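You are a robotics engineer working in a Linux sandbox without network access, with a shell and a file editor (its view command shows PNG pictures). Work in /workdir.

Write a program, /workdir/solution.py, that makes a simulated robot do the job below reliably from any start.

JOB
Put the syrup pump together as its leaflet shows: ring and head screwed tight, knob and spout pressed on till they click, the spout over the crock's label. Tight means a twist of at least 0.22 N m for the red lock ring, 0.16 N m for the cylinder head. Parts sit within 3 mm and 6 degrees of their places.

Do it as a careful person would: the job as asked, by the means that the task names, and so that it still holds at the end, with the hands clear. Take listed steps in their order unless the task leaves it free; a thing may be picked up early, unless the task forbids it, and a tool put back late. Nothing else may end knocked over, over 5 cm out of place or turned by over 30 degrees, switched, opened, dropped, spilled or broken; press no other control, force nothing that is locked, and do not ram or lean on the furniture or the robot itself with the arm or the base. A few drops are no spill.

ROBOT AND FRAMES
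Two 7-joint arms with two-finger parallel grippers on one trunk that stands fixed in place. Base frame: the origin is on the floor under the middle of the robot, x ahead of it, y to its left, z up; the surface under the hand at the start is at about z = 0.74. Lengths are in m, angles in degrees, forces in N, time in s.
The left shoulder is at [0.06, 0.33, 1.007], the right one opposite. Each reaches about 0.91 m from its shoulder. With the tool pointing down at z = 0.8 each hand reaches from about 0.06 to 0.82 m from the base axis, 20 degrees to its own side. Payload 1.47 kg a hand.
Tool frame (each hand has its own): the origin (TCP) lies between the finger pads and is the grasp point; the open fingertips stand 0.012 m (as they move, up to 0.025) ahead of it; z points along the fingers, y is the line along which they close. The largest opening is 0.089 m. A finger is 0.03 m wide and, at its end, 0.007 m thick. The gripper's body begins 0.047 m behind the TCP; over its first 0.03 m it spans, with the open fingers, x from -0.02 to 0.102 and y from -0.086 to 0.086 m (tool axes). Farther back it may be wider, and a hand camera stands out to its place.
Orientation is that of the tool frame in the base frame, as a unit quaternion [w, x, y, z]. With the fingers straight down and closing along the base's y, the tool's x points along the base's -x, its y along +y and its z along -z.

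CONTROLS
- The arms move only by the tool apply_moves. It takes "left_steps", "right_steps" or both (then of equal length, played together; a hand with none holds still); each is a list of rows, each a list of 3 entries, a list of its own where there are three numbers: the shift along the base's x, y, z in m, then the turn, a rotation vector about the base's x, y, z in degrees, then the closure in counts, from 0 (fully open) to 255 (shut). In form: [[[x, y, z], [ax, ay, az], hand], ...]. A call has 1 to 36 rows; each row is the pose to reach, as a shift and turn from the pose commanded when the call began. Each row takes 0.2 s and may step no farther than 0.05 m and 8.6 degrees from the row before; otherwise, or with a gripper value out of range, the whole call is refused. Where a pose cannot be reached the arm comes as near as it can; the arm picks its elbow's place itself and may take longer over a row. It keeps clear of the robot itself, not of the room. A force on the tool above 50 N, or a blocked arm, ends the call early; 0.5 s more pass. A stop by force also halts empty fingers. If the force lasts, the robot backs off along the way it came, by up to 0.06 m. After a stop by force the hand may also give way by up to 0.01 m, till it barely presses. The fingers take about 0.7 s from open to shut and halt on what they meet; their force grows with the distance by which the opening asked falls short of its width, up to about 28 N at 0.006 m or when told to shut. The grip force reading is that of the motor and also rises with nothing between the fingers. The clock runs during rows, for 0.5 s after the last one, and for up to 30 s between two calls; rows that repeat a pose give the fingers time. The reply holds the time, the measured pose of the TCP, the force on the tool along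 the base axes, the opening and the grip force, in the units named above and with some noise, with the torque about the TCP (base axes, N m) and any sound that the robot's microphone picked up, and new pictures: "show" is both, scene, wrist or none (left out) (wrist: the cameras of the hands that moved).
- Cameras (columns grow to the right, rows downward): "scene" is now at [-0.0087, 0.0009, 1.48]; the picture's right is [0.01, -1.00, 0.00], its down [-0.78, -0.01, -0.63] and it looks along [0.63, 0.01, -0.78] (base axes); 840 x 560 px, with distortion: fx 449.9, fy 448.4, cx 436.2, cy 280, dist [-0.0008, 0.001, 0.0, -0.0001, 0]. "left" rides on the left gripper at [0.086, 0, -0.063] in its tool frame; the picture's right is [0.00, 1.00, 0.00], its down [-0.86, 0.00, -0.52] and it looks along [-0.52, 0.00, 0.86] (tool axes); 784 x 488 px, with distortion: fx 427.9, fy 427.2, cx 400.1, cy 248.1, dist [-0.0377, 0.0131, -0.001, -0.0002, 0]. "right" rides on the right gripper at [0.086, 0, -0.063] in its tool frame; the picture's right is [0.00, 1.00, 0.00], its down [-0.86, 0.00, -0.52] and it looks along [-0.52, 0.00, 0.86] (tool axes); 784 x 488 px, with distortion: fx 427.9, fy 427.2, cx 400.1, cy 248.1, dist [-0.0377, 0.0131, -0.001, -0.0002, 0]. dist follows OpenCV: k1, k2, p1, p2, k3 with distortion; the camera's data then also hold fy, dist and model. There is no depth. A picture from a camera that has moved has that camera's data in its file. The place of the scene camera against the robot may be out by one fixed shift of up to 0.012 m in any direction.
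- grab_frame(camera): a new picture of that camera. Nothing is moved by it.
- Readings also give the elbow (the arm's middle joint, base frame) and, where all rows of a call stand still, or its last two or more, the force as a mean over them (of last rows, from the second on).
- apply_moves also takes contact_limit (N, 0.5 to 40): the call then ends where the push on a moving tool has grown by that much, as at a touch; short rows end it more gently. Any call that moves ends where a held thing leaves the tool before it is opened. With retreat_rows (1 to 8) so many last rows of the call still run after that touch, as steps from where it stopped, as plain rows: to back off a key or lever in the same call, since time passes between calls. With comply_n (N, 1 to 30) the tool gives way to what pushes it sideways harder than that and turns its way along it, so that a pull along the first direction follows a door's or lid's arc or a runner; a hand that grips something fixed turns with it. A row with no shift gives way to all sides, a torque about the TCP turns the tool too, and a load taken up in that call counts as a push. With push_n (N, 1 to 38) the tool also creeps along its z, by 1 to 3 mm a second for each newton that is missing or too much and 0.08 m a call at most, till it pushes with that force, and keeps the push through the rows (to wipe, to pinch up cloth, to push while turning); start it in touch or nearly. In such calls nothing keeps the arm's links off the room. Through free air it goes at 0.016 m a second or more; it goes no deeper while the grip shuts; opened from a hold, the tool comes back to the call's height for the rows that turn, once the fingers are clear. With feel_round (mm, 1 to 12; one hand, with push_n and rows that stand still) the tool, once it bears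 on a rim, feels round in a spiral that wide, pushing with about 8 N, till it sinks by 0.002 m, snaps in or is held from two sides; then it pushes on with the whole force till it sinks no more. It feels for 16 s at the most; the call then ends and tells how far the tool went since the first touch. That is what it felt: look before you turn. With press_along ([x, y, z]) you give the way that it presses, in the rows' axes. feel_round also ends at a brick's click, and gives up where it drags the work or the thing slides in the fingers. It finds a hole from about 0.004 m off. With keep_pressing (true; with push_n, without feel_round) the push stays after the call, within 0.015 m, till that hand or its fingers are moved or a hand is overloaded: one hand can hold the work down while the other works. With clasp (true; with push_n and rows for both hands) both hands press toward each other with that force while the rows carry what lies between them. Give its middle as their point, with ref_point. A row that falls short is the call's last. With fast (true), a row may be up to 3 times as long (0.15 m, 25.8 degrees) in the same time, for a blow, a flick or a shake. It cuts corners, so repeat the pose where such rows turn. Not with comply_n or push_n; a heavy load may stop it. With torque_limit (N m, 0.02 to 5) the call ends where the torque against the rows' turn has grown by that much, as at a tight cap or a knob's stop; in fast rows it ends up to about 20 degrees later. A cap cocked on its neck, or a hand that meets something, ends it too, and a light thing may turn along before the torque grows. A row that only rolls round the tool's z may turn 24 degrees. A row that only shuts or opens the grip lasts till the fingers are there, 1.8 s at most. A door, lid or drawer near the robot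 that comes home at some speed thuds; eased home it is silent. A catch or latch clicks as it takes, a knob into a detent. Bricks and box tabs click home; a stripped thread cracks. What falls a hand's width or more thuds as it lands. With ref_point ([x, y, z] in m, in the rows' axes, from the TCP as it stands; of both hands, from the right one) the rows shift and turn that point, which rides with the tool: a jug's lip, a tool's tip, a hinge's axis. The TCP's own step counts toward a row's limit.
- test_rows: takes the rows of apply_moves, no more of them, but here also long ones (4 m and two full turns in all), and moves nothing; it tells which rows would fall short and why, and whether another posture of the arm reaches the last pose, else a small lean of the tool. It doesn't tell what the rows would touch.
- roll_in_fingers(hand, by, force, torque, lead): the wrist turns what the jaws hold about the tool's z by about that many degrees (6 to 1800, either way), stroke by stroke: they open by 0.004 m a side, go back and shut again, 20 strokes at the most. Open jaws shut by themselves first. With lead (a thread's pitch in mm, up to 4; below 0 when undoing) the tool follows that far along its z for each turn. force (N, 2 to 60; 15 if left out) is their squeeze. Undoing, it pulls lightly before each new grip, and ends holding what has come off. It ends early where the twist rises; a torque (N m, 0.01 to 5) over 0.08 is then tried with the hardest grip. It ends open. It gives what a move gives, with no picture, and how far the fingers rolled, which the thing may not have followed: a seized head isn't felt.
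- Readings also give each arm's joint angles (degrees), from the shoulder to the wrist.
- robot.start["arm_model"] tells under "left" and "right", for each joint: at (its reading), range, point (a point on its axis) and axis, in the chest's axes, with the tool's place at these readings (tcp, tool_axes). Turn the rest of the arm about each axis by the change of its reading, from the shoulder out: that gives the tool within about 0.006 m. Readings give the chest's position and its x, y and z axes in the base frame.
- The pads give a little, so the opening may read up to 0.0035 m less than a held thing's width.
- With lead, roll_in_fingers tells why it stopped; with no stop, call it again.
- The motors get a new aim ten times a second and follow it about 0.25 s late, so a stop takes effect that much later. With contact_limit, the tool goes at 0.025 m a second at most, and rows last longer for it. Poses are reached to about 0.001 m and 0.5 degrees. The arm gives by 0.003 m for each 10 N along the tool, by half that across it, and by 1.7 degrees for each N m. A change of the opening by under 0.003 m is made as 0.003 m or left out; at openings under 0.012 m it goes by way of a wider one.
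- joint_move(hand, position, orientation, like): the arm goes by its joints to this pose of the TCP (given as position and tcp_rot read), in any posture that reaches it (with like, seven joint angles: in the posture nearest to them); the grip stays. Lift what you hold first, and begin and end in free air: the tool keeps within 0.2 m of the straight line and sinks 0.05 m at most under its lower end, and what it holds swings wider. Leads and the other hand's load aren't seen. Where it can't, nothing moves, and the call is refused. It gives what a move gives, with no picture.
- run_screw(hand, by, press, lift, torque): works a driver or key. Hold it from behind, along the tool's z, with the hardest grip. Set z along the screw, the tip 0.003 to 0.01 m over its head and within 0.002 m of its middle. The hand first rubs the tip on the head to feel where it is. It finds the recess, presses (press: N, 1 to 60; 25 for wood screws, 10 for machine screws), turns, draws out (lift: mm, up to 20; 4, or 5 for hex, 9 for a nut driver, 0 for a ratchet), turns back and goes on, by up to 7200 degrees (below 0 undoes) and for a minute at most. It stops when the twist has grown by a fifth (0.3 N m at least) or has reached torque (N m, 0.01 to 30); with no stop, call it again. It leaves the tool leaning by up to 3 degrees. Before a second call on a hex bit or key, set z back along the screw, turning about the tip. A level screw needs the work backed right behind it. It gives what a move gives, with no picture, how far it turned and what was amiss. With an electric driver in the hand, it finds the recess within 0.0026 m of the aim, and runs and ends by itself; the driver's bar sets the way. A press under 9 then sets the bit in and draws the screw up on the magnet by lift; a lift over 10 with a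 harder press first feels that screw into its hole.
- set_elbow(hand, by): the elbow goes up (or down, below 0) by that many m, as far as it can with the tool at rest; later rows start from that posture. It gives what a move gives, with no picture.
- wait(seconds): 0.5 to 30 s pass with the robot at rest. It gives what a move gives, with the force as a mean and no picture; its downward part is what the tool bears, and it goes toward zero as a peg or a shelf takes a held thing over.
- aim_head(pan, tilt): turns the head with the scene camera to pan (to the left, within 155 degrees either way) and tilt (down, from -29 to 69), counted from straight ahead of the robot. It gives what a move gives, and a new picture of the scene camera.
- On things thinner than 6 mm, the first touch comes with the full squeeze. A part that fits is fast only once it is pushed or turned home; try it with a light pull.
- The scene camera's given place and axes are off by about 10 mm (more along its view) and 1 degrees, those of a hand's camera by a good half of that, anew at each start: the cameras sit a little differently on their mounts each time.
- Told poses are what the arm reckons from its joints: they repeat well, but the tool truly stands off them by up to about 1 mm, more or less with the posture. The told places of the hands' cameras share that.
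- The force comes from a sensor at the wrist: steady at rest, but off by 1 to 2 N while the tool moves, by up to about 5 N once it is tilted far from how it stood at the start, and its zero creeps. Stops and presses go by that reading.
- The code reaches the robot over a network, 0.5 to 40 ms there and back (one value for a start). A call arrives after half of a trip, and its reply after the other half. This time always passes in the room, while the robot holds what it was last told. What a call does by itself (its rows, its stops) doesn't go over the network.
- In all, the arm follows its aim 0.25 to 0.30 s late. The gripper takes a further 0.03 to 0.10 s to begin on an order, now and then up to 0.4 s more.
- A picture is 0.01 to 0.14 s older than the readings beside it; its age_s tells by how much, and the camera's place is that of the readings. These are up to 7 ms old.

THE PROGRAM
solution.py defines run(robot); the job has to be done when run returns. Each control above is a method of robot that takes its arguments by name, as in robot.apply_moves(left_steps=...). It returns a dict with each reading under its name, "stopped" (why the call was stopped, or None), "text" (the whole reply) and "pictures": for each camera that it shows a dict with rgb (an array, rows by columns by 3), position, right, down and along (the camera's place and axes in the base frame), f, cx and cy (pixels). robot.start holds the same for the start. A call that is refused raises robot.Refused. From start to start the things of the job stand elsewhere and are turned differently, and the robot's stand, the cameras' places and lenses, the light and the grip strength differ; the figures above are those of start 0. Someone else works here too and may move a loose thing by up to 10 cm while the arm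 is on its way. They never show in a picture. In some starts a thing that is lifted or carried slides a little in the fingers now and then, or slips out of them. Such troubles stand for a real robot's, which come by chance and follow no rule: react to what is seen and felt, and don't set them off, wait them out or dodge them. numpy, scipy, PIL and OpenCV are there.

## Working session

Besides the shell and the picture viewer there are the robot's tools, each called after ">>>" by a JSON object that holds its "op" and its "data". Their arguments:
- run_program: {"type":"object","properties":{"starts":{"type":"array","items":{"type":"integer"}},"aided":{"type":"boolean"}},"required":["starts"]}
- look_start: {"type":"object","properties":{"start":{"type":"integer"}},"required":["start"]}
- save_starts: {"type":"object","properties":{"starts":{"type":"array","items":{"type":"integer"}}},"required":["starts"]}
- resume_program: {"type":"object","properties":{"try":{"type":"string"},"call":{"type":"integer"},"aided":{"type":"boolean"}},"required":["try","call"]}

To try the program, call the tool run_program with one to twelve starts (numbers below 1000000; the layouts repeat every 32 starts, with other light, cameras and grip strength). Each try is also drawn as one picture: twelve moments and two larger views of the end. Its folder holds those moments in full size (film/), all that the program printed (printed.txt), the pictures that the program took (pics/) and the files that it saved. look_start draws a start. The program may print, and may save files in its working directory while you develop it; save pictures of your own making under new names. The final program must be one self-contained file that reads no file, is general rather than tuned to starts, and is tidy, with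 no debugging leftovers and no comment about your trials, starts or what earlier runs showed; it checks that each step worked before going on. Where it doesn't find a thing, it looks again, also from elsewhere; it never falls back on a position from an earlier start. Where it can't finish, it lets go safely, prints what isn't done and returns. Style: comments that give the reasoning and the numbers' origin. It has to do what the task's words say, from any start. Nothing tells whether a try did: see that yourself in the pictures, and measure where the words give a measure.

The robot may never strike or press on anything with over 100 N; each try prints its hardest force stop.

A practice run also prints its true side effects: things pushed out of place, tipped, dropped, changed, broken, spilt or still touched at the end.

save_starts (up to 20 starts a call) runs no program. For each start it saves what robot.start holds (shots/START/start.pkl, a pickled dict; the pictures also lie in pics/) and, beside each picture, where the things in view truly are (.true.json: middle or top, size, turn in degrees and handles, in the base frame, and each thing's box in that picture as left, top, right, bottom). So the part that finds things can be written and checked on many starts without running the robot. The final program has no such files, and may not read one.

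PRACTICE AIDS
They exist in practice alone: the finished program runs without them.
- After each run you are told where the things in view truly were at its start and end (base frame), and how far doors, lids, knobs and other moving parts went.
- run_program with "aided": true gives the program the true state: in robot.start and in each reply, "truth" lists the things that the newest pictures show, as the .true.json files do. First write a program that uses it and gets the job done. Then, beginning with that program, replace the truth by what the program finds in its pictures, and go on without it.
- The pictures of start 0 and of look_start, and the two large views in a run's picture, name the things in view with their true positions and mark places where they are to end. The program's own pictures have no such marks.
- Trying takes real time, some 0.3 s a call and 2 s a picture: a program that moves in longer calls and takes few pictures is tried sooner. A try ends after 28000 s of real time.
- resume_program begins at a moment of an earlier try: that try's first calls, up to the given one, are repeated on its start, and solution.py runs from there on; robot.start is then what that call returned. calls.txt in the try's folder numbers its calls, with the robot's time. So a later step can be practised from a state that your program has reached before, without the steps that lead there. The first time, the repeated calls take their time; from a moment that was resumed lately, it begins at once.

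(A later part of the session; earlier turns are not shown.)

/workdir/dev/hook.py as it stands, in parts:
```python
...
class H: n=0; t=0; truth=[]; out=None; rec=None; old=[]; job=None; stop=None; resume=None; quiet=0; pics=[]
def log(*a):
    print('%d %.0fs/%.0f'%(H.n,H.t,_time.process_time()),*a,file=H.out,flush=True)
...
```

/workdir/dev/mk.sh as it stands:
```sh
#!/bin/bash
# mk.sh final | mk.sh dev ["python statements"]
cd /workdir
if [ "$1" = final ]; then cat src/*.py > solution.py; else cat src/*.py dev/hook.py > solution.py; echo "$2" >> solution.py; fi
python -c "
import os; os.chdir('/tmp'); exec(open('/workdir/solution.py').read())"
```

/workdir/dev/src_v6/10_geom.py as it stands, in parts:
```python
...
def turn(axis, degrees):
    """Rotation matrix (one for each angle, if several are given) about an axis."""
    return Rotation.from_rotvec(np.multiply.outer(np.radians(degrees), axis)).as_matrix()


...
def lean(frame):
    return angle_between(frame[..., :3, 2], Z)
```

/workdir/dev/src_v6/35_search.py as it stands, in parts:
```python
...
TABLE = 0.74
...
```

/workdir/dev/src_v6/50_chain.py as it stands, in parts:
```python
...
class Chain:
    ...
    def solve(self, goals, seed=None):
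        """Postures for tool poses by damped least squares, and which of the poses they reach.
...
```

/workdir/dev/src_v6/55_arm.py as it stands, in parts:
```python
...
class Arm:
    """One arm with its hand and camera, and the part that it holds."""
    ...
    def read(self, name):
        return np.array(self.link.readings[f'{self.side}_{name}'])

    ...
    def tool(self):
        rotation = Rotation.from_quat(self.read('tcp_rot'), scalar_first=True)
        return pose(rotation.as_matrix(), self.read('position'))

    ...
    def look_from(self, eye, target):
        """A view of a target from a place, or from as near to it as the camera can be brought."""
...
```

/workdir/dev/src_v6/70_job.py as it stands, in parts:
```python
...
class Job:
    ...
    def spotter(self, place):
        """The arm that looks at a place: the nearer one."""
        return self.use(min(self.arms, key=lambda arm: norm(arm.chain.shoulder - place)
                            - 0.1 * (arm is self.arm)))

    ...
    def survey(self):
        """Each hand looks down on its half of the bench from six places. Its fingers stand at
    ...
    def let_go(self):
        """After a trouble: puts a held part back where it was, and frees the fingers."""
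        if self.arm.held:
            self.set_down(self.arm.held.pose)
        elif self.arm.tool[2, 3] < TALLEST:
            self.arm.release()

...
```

```bash
cd /workdir; cat src/55_arm.py; ls runs/045_start204; tail -n 150 runs/045_start204/calls.txt | cut -c1-200 | head -100
```

```text
class Refusal(Trouble):
    """The robot refused a call, and nothing has moved."""


class Link:
    """The robot, with its latest readings, and whether the part at work has clicked home."""

    def __init__(self, robot):
        self.robot, self.readings, self.clicked = robot, dict(robot.start), False

    def call(self, control, **arguments):
        try:
            reply = getattr(self.robot, control)(**arguments)
        except self.robot.Refused as refusal:
            raise Refusal(f'{control} was refused: {refusal}') from refusal
        self.readings.update(reply)
        self.clicked |= any(sound in str(reply.get('heard')) for sound in ('snap', 'click'))
        return reply


class Arm:
    """One arm with its hand and camera, and the part that it holds."""

    def __init__(self, link, side, bench):
        self.link, self.side, self.bench = link, side, bench
        start = link.readings
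        chest = pose(np.transpose(start['chest axes']), start['chest position'])
        self.chain = Chain(start['arm_model'][side], chest)
        self.sign = np.sign(self.chain.shoulder[1])
        self.parking = pose(turn(Z, -60 * self.sign) @ DOWN, [0.3, 0.5 * self.sign, 1.08])
        self.told = inverse(self.tool) @ told_camera(start['pictures'][side])
        self.camera, self.grey = CAMERA, np.ones(3)  # as they are found to be
        self.opening = WIDEST  # as asked for
        self.held, self.hold = None, None  # a part, and its pose in the tool's frame

    def read(self, name):
        return np.array(self.link.readings[f'{self.side}_{name}'])

    @property
    def tool(self):
        rotation = Rotation.from_quat(self.read('tcp_rot'), scalar_first=True)
        return pose(rotation.as_matrix(), self.read('position'))

    @property
    def bulk(self):
        """Points on the hand and on what it holds, in the tool's frame."""
        points = hand_points(round(self.read('width') / MM))
        if self.held:
            skin = self.held.shape.skin
            points = np.vstack([points, carry(self.hold, skin[::len(skin) // 800 + 1])])
        return points

    def effort(self, frames, relief):
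        """A cost for each tool pose: low in an easy posture, infinite where there is none."""
        slack, costs = self.chain.slack(frames), np.full(len(frames), np.inf)
        within = slack > 4 * MM
        if not within.any():
            return costs
        joints, reached = self.chain.solve(frames[within])
        elbow, wrist = np.moveaxis(self.chain.forward(joints)[1][:, [3, 5]], 1, 0)
        # The forearm is about 0.1 m thick.
        forearm = np.linspace(wrist, elbow, 12, axis=1)[:, :, None] + 0.05 * (Ball.CIRCLE[::4] - Z)
        shortfalls = [(0.05 - slack[within]) / 0.022, (abs(joints[:, 6]) - 115) / 30,
                      (20 - self.chain.room(joints)) / 10, abs(joints[:, 4]) / 120,
                      (0.3 - norm(wrist[:, :2])) / 0.04,  # near the trunk, or the parked hand
                      (0.28 - norm(wrist[:, :2] - self.parking[:2, 3] * [1, -1])) / 0.05]
        costs[within] = (np.sum(np.maximum(shortfalls, 0) ** 2, 0) + np.where(reached, 0, np.inf)
                         + relief.crowding(forearm.reshape(len(joints), -1, 3)))
        return costs

    def strain(self, frames):
        """The cost of tool poses for the arm and for the hand as it is now."""
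        relief, flat = self.bench.relief(self.held), frames.reshape(-1, 4, 4)
        costs = self.effort(flat, relief) + relief.crowding(carry(raised(flat, -10), self.bulk))
        return costs.reshape(frames.shape[:-2])

    def act(self, control, **arguments):
        """Runs a control that moves. Gives whether a limit that was asked for ended it."""
        stopped = self.link.call(control, **arguments)['stopped'] or ''
        if self.held and ('left the tool' in stopped or self.read('width') < 3 * MM):
            part, self.held = self.held, None
            part.pose, part.hint, part.fallen = None, self.tool[:2, 3], True
            raise Trouble('it slipped out of the fingers')
        if stopped and not any(why in stopped for why in ('asked', 'on nothing', 'left the tool')):
            raise Trouble(stopped)
        return 'asked' in stopped

    def follow(self, frames, **options):
        """Moves through tool poses, a row for each. Gives whether a limit ended that.

        Rows count from the measured pose, so that errors don't add up, and there are few enough
        in a call that it turns by less than half a turn.
        """
        closure = int(np.clip(255 * (1 - self.opening / WIDEST), 0, 255))
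        for some in np.array_split(frames, (len(frames) + 19) // 20):
            shifts, turns = (some - self.tool)[:, :3, 3], swing(self.tool, some)
            rows = [[*row, closure] for row in zip(shifts.tolist(), turns.tolist())]
            if self.act('apply_moves', **{f'{self.side}_steps': rows}, **options):
                return True
        return False

    def move(self, goal, step=25, **options):
        """Moves straight to a tool pose, by so many mm a row."""
        return self.follow(line(self.tool, goal, step * MM), **options)

    def grip(self, opening):
        self.opening = opening
        self.follow(self.tool[None])

    def seize(self, width):
        """Shuts the fingers on something that is so many mm wide."""
        self.grip(0)
        if abs(self.read('width') / MM - width) > 3.5:
            raise Trouble("the fingers didn't close on it as they should")

    def touches(self, goal, limit=3, step=3):
        """Moves slowly toward a tool pose, and gives whether something stopped it. The force
        reading wavers on the move, so a stop only counts when a second try gets no farther.
        """
        reached = None
        while self.move(goal, step, contact_limit=limit):
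            if reached is not None and near(self.tool, reached, 1.5 * MM, 1):
                return True
            reached, step = self.tool, min(step, 1.5)
        return False

    def settle(self, goal, point):
        """Comes down to a tool pose so that a point of the tool's frame is just in its place.

        The arm ignores aims that change by under a millimetre, so the corrections ride on small
        steps down. Each takes out only a share of the error, as some of that is chance.
        """
        self.move(raised(goal, 4), 10)
        for height in (2, 0):
            error = carry(raised(goal, height), point) - carry(self.tool, point)
            self.move(shifted(self.tool, error * [0.6, 0.6, 1]))

    def push(self, force, free):
        """Presses down with a force, counted from the reading in free air, which stays until the
        hand eases off. The arm gives aslant, so the aim yields to the side force that has built up.
        """
        aside = (self.read('contact_force') - free) * [0.3, 0.3, 0] * MM
        self.follow(np.array([shifted(self.tool, aside)] * 8), press_along=[0, 0, -1],
                    push_n=float(np.clip(force + free[2], 1, 38)))

    def ease(self, free):
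        """Lifts the aim until the force reads as in free air. The arm gives 0.8 mm a newton."""
        for _ in range(5):
            load = (self.read('contact_force') - free)[2]
            if load < 2:
                break
            self.move(raised(self.tool, 0.7 * load), 8)

    def circle(self, axis, degrees, step=8, sink=0, **options):
        """Turns the hand about an upright axis while it sinks by some mm. Gives whether a limit
        ended that.
        """
        shares = np.linspace(0, 1, int(abs(degrees) / step) + 2)[1:]
        way = turned(self.tool, turn(Z, degrees * shares), axis)
        return self.follow(raised(way, -sink * shares), **options)

    def twist(self, axis):
        """The torque on the hand about an upright axis."""
        lever = self.tool[:3, 3] - axis
        return (self.read('torque') + np.cross(lever, self.read('contact_force')))[2]

    def drawn_in(self, frames, slack):
        """Tool poses, brought so much nearer to the shoulder that the arm keeps some slack."""
        for _ in range(3):
            inward = unit((self.chain.shoulder - carry(frames, -0.25 * Z)) * [1, 1, 0])
            short = np.maximum(slack - self.chain.slack(frames), 0)
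            frames = shifted(frames, short[..., None] * inward)
        return frames

    def rise(self, frame, height):
        """The way straight up from a tool pose, drawn in where the arm's reach gets short."""
        lift = max(height - frame[2, 3], 0) / MM
        way = raised(frame, np.linspace(0, lift, int(np.ceil(lift / 20)) + 1))
        return self.drawn_in(way, min(self.chain.slack(frame), 0.02))

    def swing_over(self, frame, joints, splits=3):
        """Goes to a tool pose by the joints. The robot refuses a way that bulges much; such a
        way is made in two halves, or straight if it is short.
        """
        orientation = Rotation.from_matrix(frame[:3, :3]).as_quat(scalar_first=True)
        try:
            self.act('joint_move', hand=self.side, position=frame[:3, 3].tolist(),
                     orientation=orientation.tolist(), like=joints.tolist())
        except Refusal:
            half = (self.read('joint angles') + joints) / 2
            if abs(joints - half).max() < 15 or not splits:
                self.move(frame)
            else:
                self.swing_over(self.chain.forward(half[None])[0][0], half, splits - 1)
                self.swing_over(frame, joints, splits - 1)

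    def go(self, goal):
        """Travels to a tool pose in free air, as low as is clear of what stands in the way.

        A short way is made by rows. A long one is made by the joints, which also unwinds the
        wrist and brings the arm back into its easy posture. There the robot picks the way itself
        and may sink by 50 mm on it, so that is done high over all of the pump's parts.
        """
        relief, bulk = self.bench.relief(self.held), self.bulk
        for height in (TABLE, *np.arange(0.86, 1.19, 0.04)):
            up, down = self.rise(self.tool, height), self.rise(goal, height)[::-1]
            first = self.chain.solve(up[-1:], self.read('joint angles'))[0][0]
            last = self.chain.solve(down[:1])[0][0]
            short = np.all(abs(last - first) < [25, 25, 25, 35, 50, 35, 125])
            across = np.vstack([up[-1:], line(up[-1], down[0], 10 * MM)])
            if short:
                crowding = relief.crowding(carry(across, bulk))
                if crowding.max() < 0.5 + crowding[[0, -1]].max():
                    break
            else:
                arc = self.chain.forward(np.linspace(first, last, 40))[0]
                points = carry(raised(np.vstack([across[::2], arc]), -50), bulk)
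                high = points[..., 2].min() > relief.heights.max()
                if high and not relief.crowding(points).any():
                    break
        if len(up) > 1:
            self.follow(up[1:])
        if short:
            self.move(down[0])
        else:
            self.swing_over(down[0], last)
        if len(down) > 1 and near(self.tool, down[0], 0.02, 5):
            self.follow(down[1:])
        if not near(self.tool, goal, 8 * MM, 4):
            raise Trouble("the arm didn't get there")

    def release(self):
        """Opens the fingers a little if they are (nearly) shut, and draws them clear."""
        self.held = None
        if self.opening < 0.016:
            self.grip(self.read('width') + GAPE * MM)
        self.move(self.tool @ pose(place=-35 * MM * Z), 10)
        self.follow(self.rise(self.tool, self.tool[2, 3] + 30 * MM))

    def park(self):
        if not near(self.tool, self.parking, 0.02, 10):
            self.go(self.parking)

    def shoot(self):
        """A picture and the opening in it. A picture is a little old, so the arm rests first."""
        self.act('wait', seconds=0.5)
        picture = self.link.call('grab_frame', camera=self.side)['pictures'][self.side]
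        return picture, float(self.read('width'))

    def view(self, picture, opening):
        tool = told_camera(picture) @ inverse(self.told)
        return View(picture, tool @ self.camera, tool, opening, self.grey)

    def look(self):
        return self.view(*self.shoot())

    def past_load(self, views):
        """The views with the held part blanked out."""
        if not self.held:
            return views
        return [masked([view], [(self.held.shape, view.tool @ self.hold)], 8)[0] for view in views]

    def clear_view(self):
        """Gets empty fingers out of the camera's way."""
        if not self.held and self.opening < WIDEST:
            self.grip(WIDEST)

    def look_from(self, eye, target):
        """A view of a target from a place, or from as near to it as the camera can be brought."""
        self.clear_view()
        higher, nearer = np.mgrid[0:0.11:0.05, 0:0.25:0.06].reshape(2, -1, 1)
        inward = unit((self.chain.shoulder - eye) * [1, 1, 0])
        eyes = eye + higher * unit(eye - target) + nearer * inward
        cameras = np.array([pose(turn_onto(Z, target - place), place) for place in eyes])
        frames = cameras[:, None] @ pose(turn(Z, np.arange(0, 360, 30))) @ inverse(CAMERA)
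        costs = (self.strain(frames) + 15 * higher + 80 * nearer + ((180 - lean(frames)) / 40) ** 2
                 + norm(swing(self.tool, frames.reshape(-1, 4, 4))).reshape(len(eyes), -1) / 150)
        self.go(cheapest(frames, costs))
        return self.look()

    def look_closely(self, frame, point):
        """Two views of a point from behind the tool pose that is going to work there.

        The arm's errors change with its posture, so the views differ from that pose by little
        more than a roll of the wrist. A hand that lies low is raised; one with a wide load stands
        aside, so that the camera sees past it.
        """
        self.clear_view()
        load = carry(self.hold, self.held.shape.skin)[:, 0].max() if self.held else 0
        upright = turn_vector(turn_onto(frame[:3, 2], -Z))
        rolls = pose(turn(Z, np.arange(-80, 81, 20)))
        options = list(product((0, 0.4, 0.8), (0.08, 0.11, 0.15, 0.2)))
        wanted = np.array([turned(frame, turn(upright, share), point) @ rolls
                           @ pose(place=[np.clip(0.02 - load, -0.04, 0), 0, -back])
                           for share, back in options])
        frames = self.drawn_in(wanted, 0.02)
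        strain = self.strain(frames) + (norm((frames - wanted)[..., :3, 3]) / 0.03) ** 2
        sweeps = sliding_window_view(strain, 5, axis=1).max(-1)
        costs = sweeps + (np.array(options) @ [3, 15])[:, None] + [0.6, 0.2, 0, 0.2, 0.6]
        views = []
        ends = cheapest(np.stack([frames[:, :5], frames[:, 4:]], 2), costs)
        for end in sorted(ends, key=lambda end: norm(swing(self.tool, end))):
            self.go(end)
            views.append(self.look())
        return views


calls.txt
film
film.png
pics
printed.txt
solution.py
460 779.1 s grab_frame
461 781.3 s apply_moves
462 782.9 s apply_moves
463 785.0 s apply_moves
464 787.0 s apply_moves
465 788.0 s apply_moves
466 789.3 s apply_moves
467 790.5 s apply_moves
468 791.9 s apply_moves
469 793.2 s apply_moves
470 795.3 s joint_move
471 796.0 s apply_moves
472 797.1 s wait
473 797.1 s grab_frame
474 798.1 s apply_moves
475 802.5 s joint_move
476 803.2 s apply_moves
477 804.3 s wait
478 804.3 s grab_frame
479 805.2 s apply_moves
480 806.8 s joint_move
481 807.9 s apply_moves
482 808.9 s wait
483 809.0 s grab_frame
484 817.9 s joint_move
485 819.0 s wait
486 819.0 s grab_frame
487 820.3 s apply_moves
488 822.6 s joint_move
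489 824.1 s joint_move
490 825.3 s joint_move
491 826.3 s apply_moves
492 827.7 s apply_moves
493 829.1 s apply_moves
494 830.3 s apply_moves
495 835.0 s joint_move
496 836.0 s wait
497 836.1 s grab_frame
498 837.0 s apply_moves
499 841.4 s joint_move
500 842.3 s apply_moves
501 843.4 s wait
502 843.4 s grab_frame
503 844.3 s apply_moves
504 845.9 s joint_move
505 846.7 s apply_moves
506 847.7 s wait
507 847.8 s grab_frame
508 852.3 s joint_move
509 853.3 s wait
510 853.3 s grab_frame
511 854.7 s apply_moves
512 857.0 s joint_move
513 858.5 s joint_move
514 859.6 s joint_move
515 860.6 s apply_moves
516 862.1 s apply_moves
517 866.9 s joint_move
518 867.7 s apply_moves
519 868.7 s wait
520 868.7 s grab_frame
521 869.7 s apply_moves
522 874.1 s joint_move
523 874.9 s apply_moves
524 875.9 s wait
525 875.9 s grab_frame
526 876.9 s apply_moves
527 878.5 s joint_move
528 879.2 s apply_moves
529 880.3 s wait
530 880.3 s grab_frame
531 884.9 s joint_move
532 885.9 s wait
533 885.9 s grab_frame
534 887.3 s apply_moves
535 889.6 s joint_move
536 891.1 s joint_move
537 892.2 s joint_move
538 893.2 s apply_moves
539 894.8 s apply_moves
540 899.5 s joint_move
541 900.5 s wait
542 900.5 s grab_frame
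543 901.5 s apply_moves
544 905.9 s joint_move
545 906.6 s apply_moves
546 907.7 s wait
547 907.7 s grab_frame
548 908.6 s apply_moves
549 910.2 s joint_move
550 911.0 s apply_moves
551 912.0 s wait
552 912.0 s grab_frame
553 916.9 s joint_move
554 918.0 s wait
555 918.0 s grab_frame
556 919.3 s apply_moves
557 921.6 s joint_move
558 923.1 s joint_move
559 924.3 s joint_move
```

View /workdir/runs/045_start204/film.png

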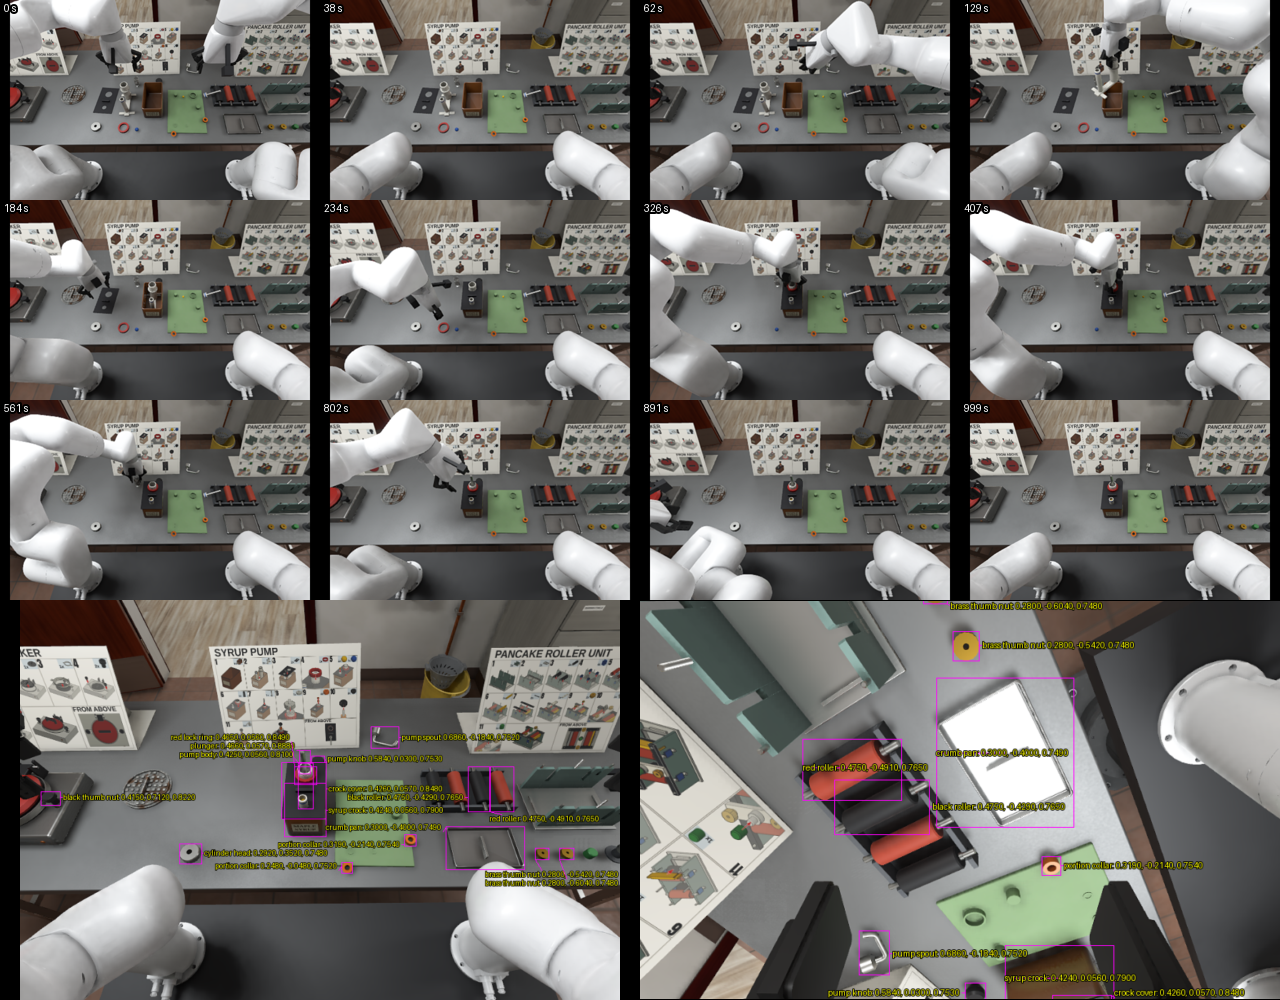

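```bash
cd /workdir; cat dev/hook.py; cat src/50_chain.py
```

```text
# ======================= development hook =======================
import pickle as _pk, time as _time, os as _os, sys as _sys, traceback as _tb, json as _json, glob as _glob
np.set_printoptions(suppress=True, linewidth=200, precision=3)
cv2.setNumThreads(1)
_NAME = {'crock':'syrup crock','drying board':'drying board','pump body':'pump body','cover':'crock cover','lock ring':'red lock ring','small ball':'small valve ball','large ball':'large valve ball','spring':'pump spring','plunger':'plunger','cylinder head':'cylinder head','collar':'portion collar','knob':'pump knob','spout':'pump spout'}
class H: n=0; t=0; truth=[]; out=None; rec=None; old=[]; job=None; stop=None; resume=None; quiet=0; pics=[]
def log(*a):
    print('%d %.0fs/%.0f'%(H.n,H.t,_time.process_time()),*a,file=H.out,flush=True)
def _records(d):
    out=[]
    with open(d+'/rec.pkl','rb') as f:
        while True:
            try: out.append(_pk.load(f))
            except Exception: break
    for side in('left','right'):
        fs=iter(sorted(_glob.glob(d+'/pics/*_%s.png'%side),key=lambda f:int(f.split('/')[-1].split('_')[0]))[1:])
        for k,kw,r in out[1:]:
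            if not isinstance(r,str) and side in r['pictures'] and 'file' not in r['pictures'][side]: r['pictures'][side]['file']=next(fs,'')
    return out
def _rgb(r):
    r=dict(r); r['pictures']={k:dict(p,rgb=cv2.imread(p['file'])[:,:,::-1].copy()) if _os.path.exists(p.get('file','')) else p for k,p in r.get('pictures',{}).items()}; return r
def _strip(r,live=True):
    r={k:v for k,v in r.items() if k!='text'}
    r['pictures']={k:{a:b for a,b in p.items() if a!='rgb'} for k,p in (r.get('pictures') or {}).items()}
    return r
class Ended(BaseException): pass
H.drop={}; H.fuse=None; H.rng=None
def _fault(robot,k,kw):
    """practice only: lets the held part fall"""
    a=H.job and H.job.arm
    if not(a and a.held and H.drop.get(a.held.name,0)>0 and k in('apply_moves','joint_move') and 'contact_limit' not in kw): return
    H.rng=H.rng or np.random.default_rng(int(abs(robot.start['pictures']['left']['f']*1000)))
    if H.fuse is None: H.fuse=H.rng.choice([1,1,1,2,2,3])
    H.fuse-=1
    if H.fuse>=0: return
    H.fuse=None; n=H.drop[a.held.name]; H.drop[a.held.name]-=1
    if H.rng.random()>n: return
    key=a.side+'_steps'; still=[[0,0,0],[0,0,0],255]; rows=kw.get(key,[still]); i=H.rng.integers(len(rows)//3,len(rows))
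    rows=rows[:i]+[[*rows[i][:2],int(255*(1-(a.read('width')+.007)/WIDEST))]]
    r=robot.apply_moves(**{key:rows}); r=dict(robot.apply_moves(**{key:[still]})); r['stopped']='the held thing left the tool'
    log('DROP',a.held.name,r[a.side+'_position']); return r
class Rob:
    def __init__(s,robot):
        s.r=robot; s.Refused=robot.Refused
        s.start=H.old[0][2] if H.old else robot.start
        if H.rec: _pk.dump(('start',{},_strip(s.start)),H.rec)
        s.i=0
    def __getattr__(s,k):
        def f(**kw):
            s.i+=1
            if s.i<len(H.old):
                k0,kw0,r=H.old[s.i]
                if k0!=k: log('DIVERGED',k0,k); raise Ended
                if not isinstance(r,str): r=_rgb(r)
            else:
                try: r=_fault(s.r,k,kw) or getattr(s.r,k)(**kw)
                except s.Refused as e: r=str(e)
            if isinstance(r,str):
                if H.rec: _pk.dump((k,kw,r),H.rec); H.rec.flush()
                log('REFUSED',k,r); raise s.Refused(r)
            H.n+=1; H.t=r.get('time_s',H.t)
            if H.rec: _pk.dump((k,kw,_strip(r)),H.rec); H.rec.flush()
            if r.get('truth'): H.truth=r['truth']; H.all=r['truth']+[t for t in getattr(H,'all',[]) if not any(t['name']==u['name'] and (t['name']!='portion collar' or norm(np.subtract(t['centre'],u['centre']))<.01) for u in r['truth'])]
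            if r.get('stopped') and 'asked' not in r['stopped']: log('   STOP',r['stopped'][:150])
            if r.get('heard'): log('   HEARD',r['heard'])
            for key in r:
                if 'out of reach' in key or 'short' in key: log('   SHORT',key[:60],str(r[key])[:100])
            return r
        return f
def _vs(thing,frame):
    if frame is None: return 'none'
    sk=carry(frame,thing.shape.skin); c=carry(frame,(CROCK if thing.name=='crock' else thing.shape).middle)
    T=[t for t in getattr(H,'all',[]) if t['name']==_NAME[thing.name]]
    s='%s hd%.1f ln%.1f'%(c,heading(frame),lean(frame))
    if T:
        t=min(T,key=lambda t:norm(c-t['centre'])); s+=' err%s true hd%.0f ln%.0f'%(((c-t['centre'])*1e3).round(1),wrapped(t['yaw']-90),t['tilt'])
    return s
def _after(cls,name,fn):
    old=getattr(cls,name) if cls else globals()[name]
    def new(*a,**k):
        r=old(*a,**k)
        try: fn(r,*a,**k)
        except Ended: raise
        except Exception: log('hook error',_tb.format_exc()[-300:])
        return r
    if cls: setattr(cls,name,new)
    else: globals()[name]=new
def _plan(p):
    if not p.arm: return 'none'
    return 'w%d '%p.grip.width+'%.1f %s pad%s pick hd%.0f ln%.0f place hd%.0f ln%.0f'%(p.cost,p.arm.side,(carry(inverse(p.grasp),p.grip.contact)*1e3).round(),heading(p.pick),180-lean(p.pick),heading(p.goal@p.grasp),180-lean(p.goal@p.grasp))
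def _fit(r,shape,guess,*a,**k):
    who=_sys._getframe(2).f_code.co_name
    if who not in('fitted','<listcomp>'): log('    fit',who,'m%.2f'%r[1],swing(guess,r[0]).round(1),((carry(r[0],k.get('pivot',shape.middle))-carry(guess,k.get('pivot',shape.middle)))*1e3).round(1))
_after(None,'fit',_fit)
_after(None,'camera_in_tool',lambda r,s:log('camera q%.2f'%r[1],swing(CAMERA,r[0]),(r[0]-CAMERA)[:3,3]*1e3))
_after(None,'lettering',lambda r,v,c,o:log('lettering',r,'hd%.0f'%heading(c),v.eye))
_after(Bench,'find',lambda r,b,t,*a:log('  find',t.name,'m%.2f'%r[1],_vs(t,r[0])))
_after(Part,'measure',lambda r,t,*a:_sys._getframe(2).f_code.co_name=='locate' and log('  measure',t.name,'m%.2f'%r[1],_vs(t,r[0])))
_after(Planner,'carrying',lambda r,*a:(r.arm or r.cost==np.inf) and log('  plan',_plan(r)))
_after(Arm,'twist',lambda r,a,x:_sys._getframe(2).f_code.co_name=='tighten' and log('    twist %.2f'%(r-_sys._getframe(2).f_locals['slack']),a.read('contact_force')))
_after(Part,'evidence',lambda r,*a:len(a)>3 and log('    evidence %.2f'%r))
_after(Planner,'bearing',lambda r,*a:log('  bearing',_plan(r)))
_after(Job,'find_label',lambda r,j:log('label',_vs(j.crock,j.crock.pose)))
_after(Job,'take',lambda r,j,p:log('  taken w',j.arm.read('width'),j.arm.read('grip_force')))
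_after(Job,'check_hold',lambda r,j,v:log('  hold',_vs(j.arm.held,v[-1].tool@j.arm.hold)))
_after(Arm,'touches',lambda r,a,g,*b,**k:log('    touches',_sys._getframe(2).f_code.co_name,r,((a.tool-g)[:3,3]*1e3).round(1),a.read('contact_force')))
_after(Arm,'push',lambda r,a,f,free:log('    push',f,a.tool[:3,3].round(4),a.read('contact_force')))
_after(Arm,'follow',lambda r,a,f,**k:'torque_limit' in k and log('    turn',r,len(f),'left %.0f'%swing(a.tool,f[-1])[2],'z%.4f'%a.tool[2,3],a.read('contact_force'),a.read('torque'),'wound %.0f'%_sys._getframe(3).f_locals.get('wound')))
_after(Job,'assemble',lambda r,j,p,*c:log('DONE',p.name,_vs(p,j.crock.pose@p.seat(p.home))))
def _oc(r,j):
    T={t['name']:t for t in H.all}; c=T['syrup crock']
    log('  OFF seen',((r[0]-r[1])[:3,3]*1e3).round(1),'%.1f'%wrapped(heading(r[0])-heading(r[1])),*[(n,np.r_[np.subtract(T[n]['centre'],c['centre'])[:2]*1e3,T[n]['yaw']-c['yaw']].round().tolist()) for n in('pump body','crock cover')],c['centre'],c['yaw'])
_after(Job,'off_centre',_oc)
_persist=Job.persist
def _snap(j):
    b=j.bench
    return dict(n=H.n,k=H.k,i=H.rob.i,poses=[t.pose for t in b.things],levels={b.things.index(p):v for p,v in b.levels.items()},strangers=b.strangers[::2,::2].astype(np.float32),
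        arms=[(a.camera,a.grey,a.opening) for a in j.arms],arm=j.arms.index(j.arm),label=b.label,readings=_strip(j.link.readings),all=getattr(H,'all',[]))
def _restore(j,s):
    b=j.bench
    for t,p in zip(b.things,s['poses']):
        t.pose=p
        if p is not None: t.hint=t.middle[:2]
    b.label=s.get('label',b.crock.pose[:3,0])
    for i,v in s['levels'].items(): b.mount(b.things[i],v)
    b.strangers=np.kron(s['strangers'],np.ones((2,2),np.float32))
    for a,v in zip(j.arms,s['arms']): a.camera,a.grey,a.opening=v
    j.arm=j.arms[s['arm']]; j.link.readings.update(s['readings']); H.n=s['n']; H.all=s['all']; H.rob.i=s['i']
H.k=-1; H.state=None
def _p(j,name,step,*a):
    H.job=j; H.k+=1
    if H.state and H.k<H.state['k']: return True
    if H.state and H.k==H.state['k']:
        _restore(j,H.state)
        if H.resume and H.resume[2:]:
            j.link.readings.update(H.rob.r.start); j.arm=j.arms[H.resume[2]=='right']; j.arm.opening=0; p=a[0]
            p.pose,p.hint,p.fallen=None,j.arm.tool[:2,3],True; j.collect()
    elif H.rec and H.k: _pk.dump(_snap(j),open('snap%d.pkl'%H.n,'wb'))
    if name==H.stop: raise Ended
    def s(*a):
        log('==',name)
        try: return step(*a)
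        except Trouble as e:
            log('TROUBLE',name,e,'@',' '.join(f.name for f in _tb.extract_tb(e.__traceback__) if f.name not in('new','s','act','follow','call')))
            H.bad=getattr(H,'bad',0)+('to be seen' in str(e))+.5*('no hand' in str(e))
            if H.drop and H.bad>=1: raise Ended
            raise
    return _persist(j,name,s,*a)
Job.persist=_p
_run=run
def run(robot):
    H.out=open('log.txt','w'); H.rec=open('rec.pkl','wb')
    if H.resume:
        d='/workdir/runs/'+H.resume[0]; H.state=_pk.load(open(d+'/snap%d.pkl'%H.resume[1],'rb')); H.old=_records(d)[:1]; H.state['i']=0
        _pk.dump(H.state,open('snap%d.pkl'%H.resume[1],'wb'))
    H.rob=Rob(robot)
    try: _run(H.rob)
    except Ended: pass
    except Exception: log('CRASH',_tb.format_exc()); print('CRASH',_tb.format_exc()[-200:])
    import resource; log('END memory',resource.getrusage(resource.RUSAGE_SELF).ru_maxrss//1024)
# ---------------------------------------------------------------------------------------------
# The arms
# ---------------------------------------------------------------------------------------------

class Chain:
    """Kinematics of one arm, from the model that the robot tells, for many postures at once."""

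    # Elbow up and the arm in one upright plane: this keeps its links far from the bench.
    EASY = np.array([0, 20, 0, 90, 0, 70, 0.0])

    def __init__(self, model, chest):
        self.zero = np.array(model['at'])
        self.low, self.high = np.array(model['range']).T
        self.points = carry(chest, model['point'])
        self.axes = unit(model['axis']) @ chest[:3, :3].T
        tool_axes = Rotation.from_matrix(np.transpose(model['tool_axes'])).as_matrix()
        self.tool = chest @ pose(tool_axes, model['tcp'])
        self.shoulder = self.points[0]
        self.twists = np.zeros((7, 4, 4))  # the joints' generators, for Rodrigues' formula
        self.twists[:, :3, :3] = np.cross(np.eye(3), self.axes[:, None])
        self.twists[:, :3, 3] = np.cross(self.points, self.axes)

    def forward(self, joints):
        """The tool's pose, and a point on each joint's axis with that axis."""
        angles = np.radians(joints - self.zero)[..., None, None]
        frames = np.eye(4) + np.sin(angles) * self.twists
        frames += (1 - np.cos(angles)) * (self.twists @ self.twists)
        for i in range(1, 7):
            frames[:, i] = frames[:, i - 1] @ frames[:, i]
        points, axes = (np.einsum('njab,jb->nja', frames[..., :3, :3], vectors)
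                        for vectors in (self.points, self.axes))
        return frames[:, -1] @ self.tool, points + frames[..., :3, 3], axes

    def solve(self, goals, seed=None):
        """Postures for tool poses by damped least squares, and which of the poses they reach.

        Without a seed the spare freedom is drawn toward EASY. With one the posture changes as
        little as it can, as the robot's does over short rows, and the last joint isn't unwound.
        """
        if seed is None:
            joints = np.tile(self.EASY, (len(goals), 1))
            wrist = carry(goals, -0.25 * Z) - self.shoulder
            joints[:, 0] = np.degrees(np.arctan2(wrist[:, 1], wrist[:, 0])) * self.axes[0, 2]
            seen = inverse(self.forward(joints)[0]) @ goals
            joints[:, 6] = heading(seen) * np.sign(self.axes[6] @ self.tool[:3, 2])
        else:
            joints = np.array(np.broadcast_to(seed, (len(goals), 7)), float)
        rounds = 24 if seed is None else 10
        for i in range(rounds):
            tool, points, axes = self.forward(joints)
            # A radian of the tool's turn counts like 0.2 m, about the length of the hand.
            error = np.hstack([(goals - tool)[:, :3, 3], 0.2 * np.radians(swing(tool, goals))])
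            rates = np.dstack([np.cross(axes, tool[:, None, :3, 3] - points), 0.2 * axes])
            pull = np.zeros_like(joints)
            if seed is None and i < rounds - 6:
                pull[:, [2, 4]] = -np.radians(joints[:, [2, 4]]) * [0.5, 0.15]
            rest = error - np.einsum('njk,nj->nk', rates, pull)
            square = np.swapaxes(rates, 1, 2) @ rates + 1e-4 * np.eye(6)
            step = np.degrees(pull + (rates @ np.linalg.solve(square, rest[..., None]))[..., 0])
            joints += step / np.maximum(1, abs(step).max(1, keepdims=True) / 25)
            joints[:, :6] = np.clip(joints[:, :6], self.low[:6], self.high[:6])
            # The elbow is stretched straight at about 19 degrees; stay on the bent side.
            joints[:, 3] = np.maximum(joints[:, 3], 30)
        if seed is None:
            joints[:, 6] = wrapped(joints[:, 6])
        return joints, (norm(error) < 1 * MM) & (self.room(joints) > 4)

    def room(self, joints):
        """Degrees left to the nearest end of a joint's range."""
        return np.minimum(joints - self.low, self.high - joints).min(-1)

    def slack(self, frames):
        """How much farther the arm could stretch at these tool poses. Upper arm and forearm span
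        0.644 m; the wrist joint lies 247 mm behind the TCP and 76 mm beside the tool's axis.
        """
        x, y, z = np.moveaxis(carry(inverse(frames), self.shoulder), -1, 0)
        return 0.644 - np.hypot(np.hypot(x, y) - 0.076, z + 0.247)
```

```bash
cd /workdir; cat > dev/t_go.py <<'EOF'
def _test(j):
    j.survey()
    Arm.look=lambda a:None
    rng=np.random.default_rng(int(j.link.robot.start['pictures']['left']['f']*1000))
    _go=Arm.go
    def go(a,goal):
        j0=a.read('joint angles'); t0=a.tool; n0=H.n
        try: _go(a,goal)
        except Trouble as e:
            log('MISS',e,a.side,'calls',n0,'from',t0[:3,3],j0.round(),'goal',goal[:3,3],'ln%.0f'%(180-lean(goal)),'want',a.chain.solve(goal[None])[0][0].round(),'got',a.tool[:3,3],a.read('joint angles').round()); raise
    Arm.go=go
    spots=[(0.291,0.347),(0.291,-0.347)]+[(rng.uniform(.2,.45) if i%3 else rng.uniform(.2,.9),rng.uniform(-.55,.55)) for i in range(45)]
    bad=0
    for s in spots:
        spot=np.r_[s,TABLE]
        try:
            arm=j.spotter(spot)
            for eye in spot + 0.36 * Z + 0.1 * turn(Z, [60, 180, 300]) @ X: arm.look_from(eye,spot)
        except Trouble as e:
            log('TROUBLE',spot,e); bad+=1; j.let_go()
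    print(bad,'of',len(spots))
def _run(robot):
    j=Job(robot); H.job=j; _test(j)
EOF
dev/mk.sh dev "$(cat dev/t_go.py)"
```

```text
(no output)
```

>>> {"op": "run_program", "data": {"starts": [204,200], "aided": true}}

```text
start 204: the program ran to its end; ended at 745 s after 345 calls; force stops 0; side effects: none; picture: runs/046_start204/film.png
truly, at the start (base frame, m): syrup crock middle [0.424, 0.056, 0.79], turned -90.0 degrees; pump body middle [0.43, 0.202, 0.804], turned -88.0 degrees; crock cover middle [0.459, 0.328, 0.748], turned -95.0 degrees; large valve ball middle [0.273, 0.137, 0.749], turned 62.0 degrees; small valve ball middle [0.468, -0.111, 0.754], turned 143.0 degrees; pump spring middle [0.564, 0.16, 0.775], turned -15.0 degrees; plunger middle [0.476, -0.274, 0.774], turned 174.0 degrees; portion collar middle [0.319, -0.214, 0.754], turned 91.0 degrees; portion collar middle [0.248, -0.048, 0.752], turned -36.0 degrees; red lock ring middle [0.285, 0.206, 0.746], turned -90.0 degrees; cylinder head middle [0.291, 0.347, 0.748], turned 7.0 degrees; pump knob middle [0.584, 0.03, 0.753], turned 83.0 degrees; pump spout middle [0.686, -0.184, 0.752], turned 163.0 degrees; drying board middle [0.388, -0.12, 0.754], turned -91.0 degrees; syrup pump leaflet middle [0.745, 0.112, 0.873], turned -89.0 degrees; black roller middle [0.475, -0.306, 0.765], turned -90.0 degrees
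truly, at the end (base frame, m): syrup crock middle [0.424, 0.056, 0.79], turned -90.0 degrees; pump body middle [0.43, 0.202, 0.804], turned -88.0 degrees; crock cover middle [0.459, 0.328, 0.748], turned -95.0 degrees; large valve ball middle [0.273, 0.137, 0.749], turned 62.0 degrees; small valve ball middle [0.468, -0.111, 0.754], turned 143.0 degrees; pump spring middle [0.564, 0.16, 0.775], turned -15.0 degrees; plunger middle [0.476, -0.274, 0.774], turned 174.0 degrees; portion collar middle [0.319, -0.214, 0.754], turned 91.0 degrees; portion collar middle [0.248, -0.048, 0.752], turned -36.0 degrees; red lock ring middle [0.285, 0.206, 0.746], turned -90.0 degrees; cylinder head middle [0.291, 0.347, 0.748], turned 7.0 degrees; pump knob middle [0.584, 0.03, 0.753], turned 83.0 degrees; pump spout middle [0.686, -0.184, 0.752], turned 163.0 degrees; drying board middle [0.388, -0.12, 0.754], turned -91.0 degrees; black thumb nut middle [0.415, 0.712, 0.822], turned -90.0 degrees; black roller middle [0.475, -0.306, 0.765], turned -90.0 degrees
5 of 47

start 200: the program ran to its end; ended at 673 s after 321 calls; force stops 0; side effects: none; picture: runs/046_start200/film.png
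truly, at the start (base frame, m): syrup crock middle [0.659, 0.147, 0.79], turned -88.0 degrees; pump body middle [0.696, 0.303, 0.804], turned -90.0 degrees; crock cover middle [0.684, 0.459, 0.748], turned -103.0 degrees; large valve ball middle [0.512, 0.213, 0.749], turned 165.0 degrees; small valve ball middle [0.788, 0.189, 0.746], turned 123.0 degrees; pump spring middle [0.764, -0.162, 0.772], turned -30.0 degrees; plunger middle [0.785, 0.138, 0.787], turned -171.0 degrees; portion collar middle [0.496, -0.155, 0.746], turned 24.0 degrees; portion collar middle [0.488, -0.094, 0.746], turned -74.0 degrees; red lock ring middle [0.537, 0.324, 0.746], turned -154.0 degrees; cylinder head middle [0.527, 0.439, 0.748], turned -52.0 degrees; pump knob middle [0.494, 0.011, 0.753], turned 14.0 degrees; pump spout middle [0.641, -0.095, 0.775], turned -90.0 degrees; drying board middle [0.665, -0.03, 0.754], turned -90.0 degrees; crumb pan middle [0.55, -0.3, 0.749], turned -90.0 degrees; black roller middle [0.725, -0.206, 0.765], turned -90.0 degrees
truly, at the end (base frame, m): syrup crock middle [0.659, 0.147, 0.79], turned -88.0 degrees; pump body middle [0.696, 0.303, 0.804], turned -90.0 degrees; crock cover middle [0.684, 0.459, 0.748], turned -103.0 degrees; large valve ball middle [0.512, 0.213, 0.749], turned 165.0 degrees; plunger middle [0.785, 0.138, 0.787], turned -171.0 degrees; portion collar middle [0.496, -0.155, 0.746], turned 24.0 degrees; portion collar middle [0.488, -0.094, 0.746], turned -74.0 degrees; red lock ring middle [0.537, 0.324, 0.746], turned -154.0 degrees; cylinder head middle [0.527, 0.439, 0.748], turned -52.0 degrees; pump knob middle [0.494, 0.011, 0.753], turned 14.0 degrees; pump spout middle [0.641, -0.095, 0.775], turned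 -90.0 degrees; crumb pan middle [0.55, -0.3, 0.749], turned -90.0 degrees
5 of 47
```

```bash
cd /workdir; for s in 204 200; do grep -v "find\|fit\|camera" runs/046_start$s/log.txt | cut -c1-330 | head -40; done
```

```text
54 107s/47 REFUSED joint_move it found no way there; nothing moved
55 109s/47 REFUSED joint_move it found no way there; nothing moved
55 109s/47 REFUSED joint_move it found no way there; nothing moved
56 110s/47 REFUSED joint_move it found no way there; nothing moved
56 110s/47 REFUSED joint_move it found no way there; nothing moved
57 111s/47    SHORT left hand out of reach, approached as far as the arm can row 1 (row 1: the arm would meet the robot's body; short by 0.015 m and 5.0 degrees)
57 111s/47 REFUSED joint_move it found no way there; nothing moved
58 112s/47    SHORT left hand out of reach, approached as far as the arm can row 1 (row 1: the arm would meet the robot's body; short by 0.007 m and 5.0 degrees)
58 112s/47 MISS the arm didn't get there left calls 54 from [0.328 0.37  1.015] [  2. -35.   4. 140. -15.  84.  95.] goal [0.197 0.311 1.   ] ln41 want [ 83. -79.   4. 166. -32. 115. 138.] got [0.203 0.307 1.012] [ 27. -78.  24. 162. -12.  96.  99.]
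58 112s/47 TROUBLE [0.291 0.347 0.74 ] the arm didn't get there
67 129s/47    SHORT right hand out of reach, approached as far as the arm can row 6 (row 6: the arm would meet the robot's body; short by 0.017 m and 0.0 degrees)
67 129s/47 MISS the arm didn't get there right calls 64 from [ 0.293 -0.303  1.015] [  6. -72.  -0. 162.   0.  70. -26.] goal [ 0.197 -0.383  1.   ] ln41 want [ -82.  -69.   -4.  163.   30.  109. -143.] got [ 0.197 -0.383  1.016] [ -59.  -72.  -18.  162.   23.  101. -124.]
67 129s/47 TROUBLE [ 0.291 -0.347  0.74 ] the arm didn't get there
100 226s/49 REFUSED joint_move it found no way there; nothing moved
101 229s/49 REFUSED joint_move it found no way there; nothing moved
101 229s/49 REFUSED joint_move it found no way there; nothing moved
101 229s/49 REFUSED joint_move it found no way there; nothing moved
102 230s/49 REFUSED joint_move it found no way there; nothing moved
103 231s/49    SHORT left hand out of reach, approached as far as the arm can row 2 (row 2: the arm would meet the robot's body; short by 0.004 m and 5.0 degrees)
103 231s/49 REFUSED joint_move it found no way there; nothing moved
103 231s/49 REFUSED joint_move it found no way there; nothing moved
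104 232s/49    SHORT left hand out of reach, approached as far as the arm can row 1 (row 1: the arm would meet the robot's body; short by 0.006 m and 5.0 degrees)
104 232s/49 REFUSED joint_move it found no way there; nothing moved
105 233s/49    SHORT left hand out of reach, approached as far as the arm can row 1 (row 1: the arm would meet the robot's body; short by 0.005 m and 7.0 degrees)
105 233s/49 MISS the arm didn't get there left calls 100 from [0.269 0.386 1.014] [-17. -77.  -1. 163.   2.  74.  14.] goal [0.174 0.377 1.   ] ln41 want [ -93.  -69.   -3.  162.   27.  116. -152.] got [0.175 0.391 0.982] [-41. -78. -20. 164.   6.  97. -77.]
105 233s/49 TROUBLE [0.267 0.342 0.74 ] the arm didn't get there
109 243s/50 REFUSED joint_move it found no way there; nothing moved
110 246s/50 REFUSED joint_move it found no way there; nothing moved
111 248s/50 REFUSED joint_move it found no way there; nothing moved
112 249s/50 REFUSED joint_move it found no way there; nothing moved
214 497s/57 REFUSED joint_move it found no way there; nothing moved
215 498s/57 REFUSED joint_move it found no way there; nothing moved
215 498s/57 REFUSED joint_move it found no way there; nothing moved
216 499s/57 REFUSED joint_move it found no way there; nothing moved
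216 499s/57 REFUSED joint_move it found no way there; nothing moved
217 500s/57    SHORT right hand out of reach, approached as far as the arm can row 1 (row 1: the arm would meet the robot's body; short by 0.011 m and 6.0 degrees)
217 500s/57 REFUSED joint_move it found no way there; nothing moved
218 502s/57    SHORT right hand out of reach, approached as far as the arm can row 2 (row 2: the arm would meet the robot's body; short by 0.005 m and 7.0 degrees)
218 502s/57 MISS the arm didn't get there right calls 213 from [ 0.284 -0.309  1.015] [  -8.  -44.   -3.  146.   14.   89. -100.] goal [ 0.153 -0.367  1.   ] ln41 want [-103.  -71.   -2.  162.   23.  122. -160.] got [ 0.157 -0.371  1.06 ] [ -45.  -75.  -24.  152.   15.  109. -112.]
218 502s/57 TROUBLE [ 0.247 -0.332  0.74 ] the arm didn't get there
79 146s/58 REFUSED joint_move it found no way there; nothing moved
80 148s/58 REFUSED joint_move it found no way there; nothing moved
80 148s/58 REFUSED joint_move it found no way there; nothing moved
81 149s/58 REFUSED joint_move it found no way there; nothing moved
81 149s/58 REFUSED joint_move it found no way there; nothing moved
82 150s/58    SHORT left hand out of reach, approached as far as the arm can row 1 (row 1: the arm would meet the robot's body; short by 0.016 m and 5.0 degrees)
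82 150s/58 REFUSED joint_move it found no way there; nothing moved
83 151s/58    SHORT left hand out of reach, approached as far as the arm can row 1 (row 1: the arm would meet the robot's body; short by 0.007 m and 5.0 degrees)
83 151s/58 MISS the arm didn't get there left calls 79 from [0.328 0.37  1.015] [  2. -35.   3. 141. -15.  84.  96.] goal [0.197 0.311 1.   ] ln41 want [ 83. -79.   4. 166. -31. 115. 138.] got [0.204 0.307 1.012] [ 27. -78.  24. 162. -13.  96.  99.]
83 151s/58 TROUBLE [0.291 0.347 0.74 ] the arm didn't get there
87 159s/59 REFUSED joint_move it found no way there; nothing moved
88 161s/59 REFUSED joint_move it found no way there; nothing moved
88 161s/59 REFUSED joint_move it found no way there; nothing moved
89 162s/59 REFUSED joint_move it found no way there; nothing moved
90 163s/59 REFUSED joint_move it found no way there; nothing moved
90 163s/59 REFUSED joint_move it found no way there; nothing moved
91 164s/59    SHORT right hand out of reach, approached as far as the arm can row 2 (row 2: the arm would meet the robot's body; short by 0.006 m and 5.0 degrees)
91 164s/59 REFUSED joint_move it found no way there; nothing moved
92 164s/59    SHORT right hand out of reach, approached as far as the arm can row 1 (row 1: the arm would meet the robot's body; short by 0.007 m and 8.0 degrees)
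92 164s/59 MISS the arm didn't get there right calls 87 from [ 0.293 -0.303  1.015] [  7. -72.  -0. 162.   0.  70. -26.] goal [ 0.197 -0.383  1.   ] ln41 want [ -82.  -69.   -4.  163.   30.  109. -143.] got [ 0.198 -0.378  0.986] [ -45.  -73.  -15.  164.   15.   96. -104.]
92 164s/59 TROUBLE [ 0.291 -0.347  0.74 ] the arm didn't get there
123 258s/62 REFUSED joint_move it found no way there; nothing moved
124 260s/62 REFUSED joint_move it found no way there; nothing moved
124 260s/62 REFUSED joint_move it found no way there; nothing moved
124 260s/62 REFUSED joint_move it found no way there; nothing moved
125 261s/62 REFUSED joint_move it found no way there; nothing moved
126 263s/62    SHORT left hand out of reach, approached as far as the arm can row 2 (row 2: the arm would meet the robot's body; short by 0.004 m and 6.0 degrees)
126 263s/62 REFUSED joint_move it found no way there; nothing moved
126 263s/62 REFUSED joint_move it found no way there; nothing moved
127 263s/62    SHORT left hand out of reach, approached as far as the arm can row 1 (row 1: the arm would meet the robot's body; short by 0.007 m and 5.0 degrees)
127 263s/62 REFUSED joint_move it found no way there; nothing moved
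128 264s/62    SHORT left hand out of reach, approached as far as the arm can row 1 (row 1: the arm would meet the robot's body; short by 0.005 m and 7.0 degrees)
128 264s/62 MISS the arm didn't get there left calls 123 from [0.269 0.386 1.014] [-17. -77.  -1. 163.   2.  74.  14.] goal [0.174 0.377 1.   ] ln41 want [ -93.  -69.   -3.  162.   27.  116. -152.] got [0.174 0.392 0.981] [-38. -79. -22. 164.   4.  96. -74.]
128 264s/62 TROUBLE [0.267 0.342 0.74 ] the arm didn't get there
132 275s/62 REFUSED joint_move it found no way there; nothing moved
133 277s/62 REFUSED joint_move it found no way there; nothing moved
134 279s/62 REFUSED joint_move it found no way there; nothing moved
135 280s/62 REFUSED joint_move it found no way there; nothing moved
192 459s/68 REFUSED joint_move it found no way there; nothing moved
192 459s/68 REFUSED joint_move it found no way there; nothing moved
```

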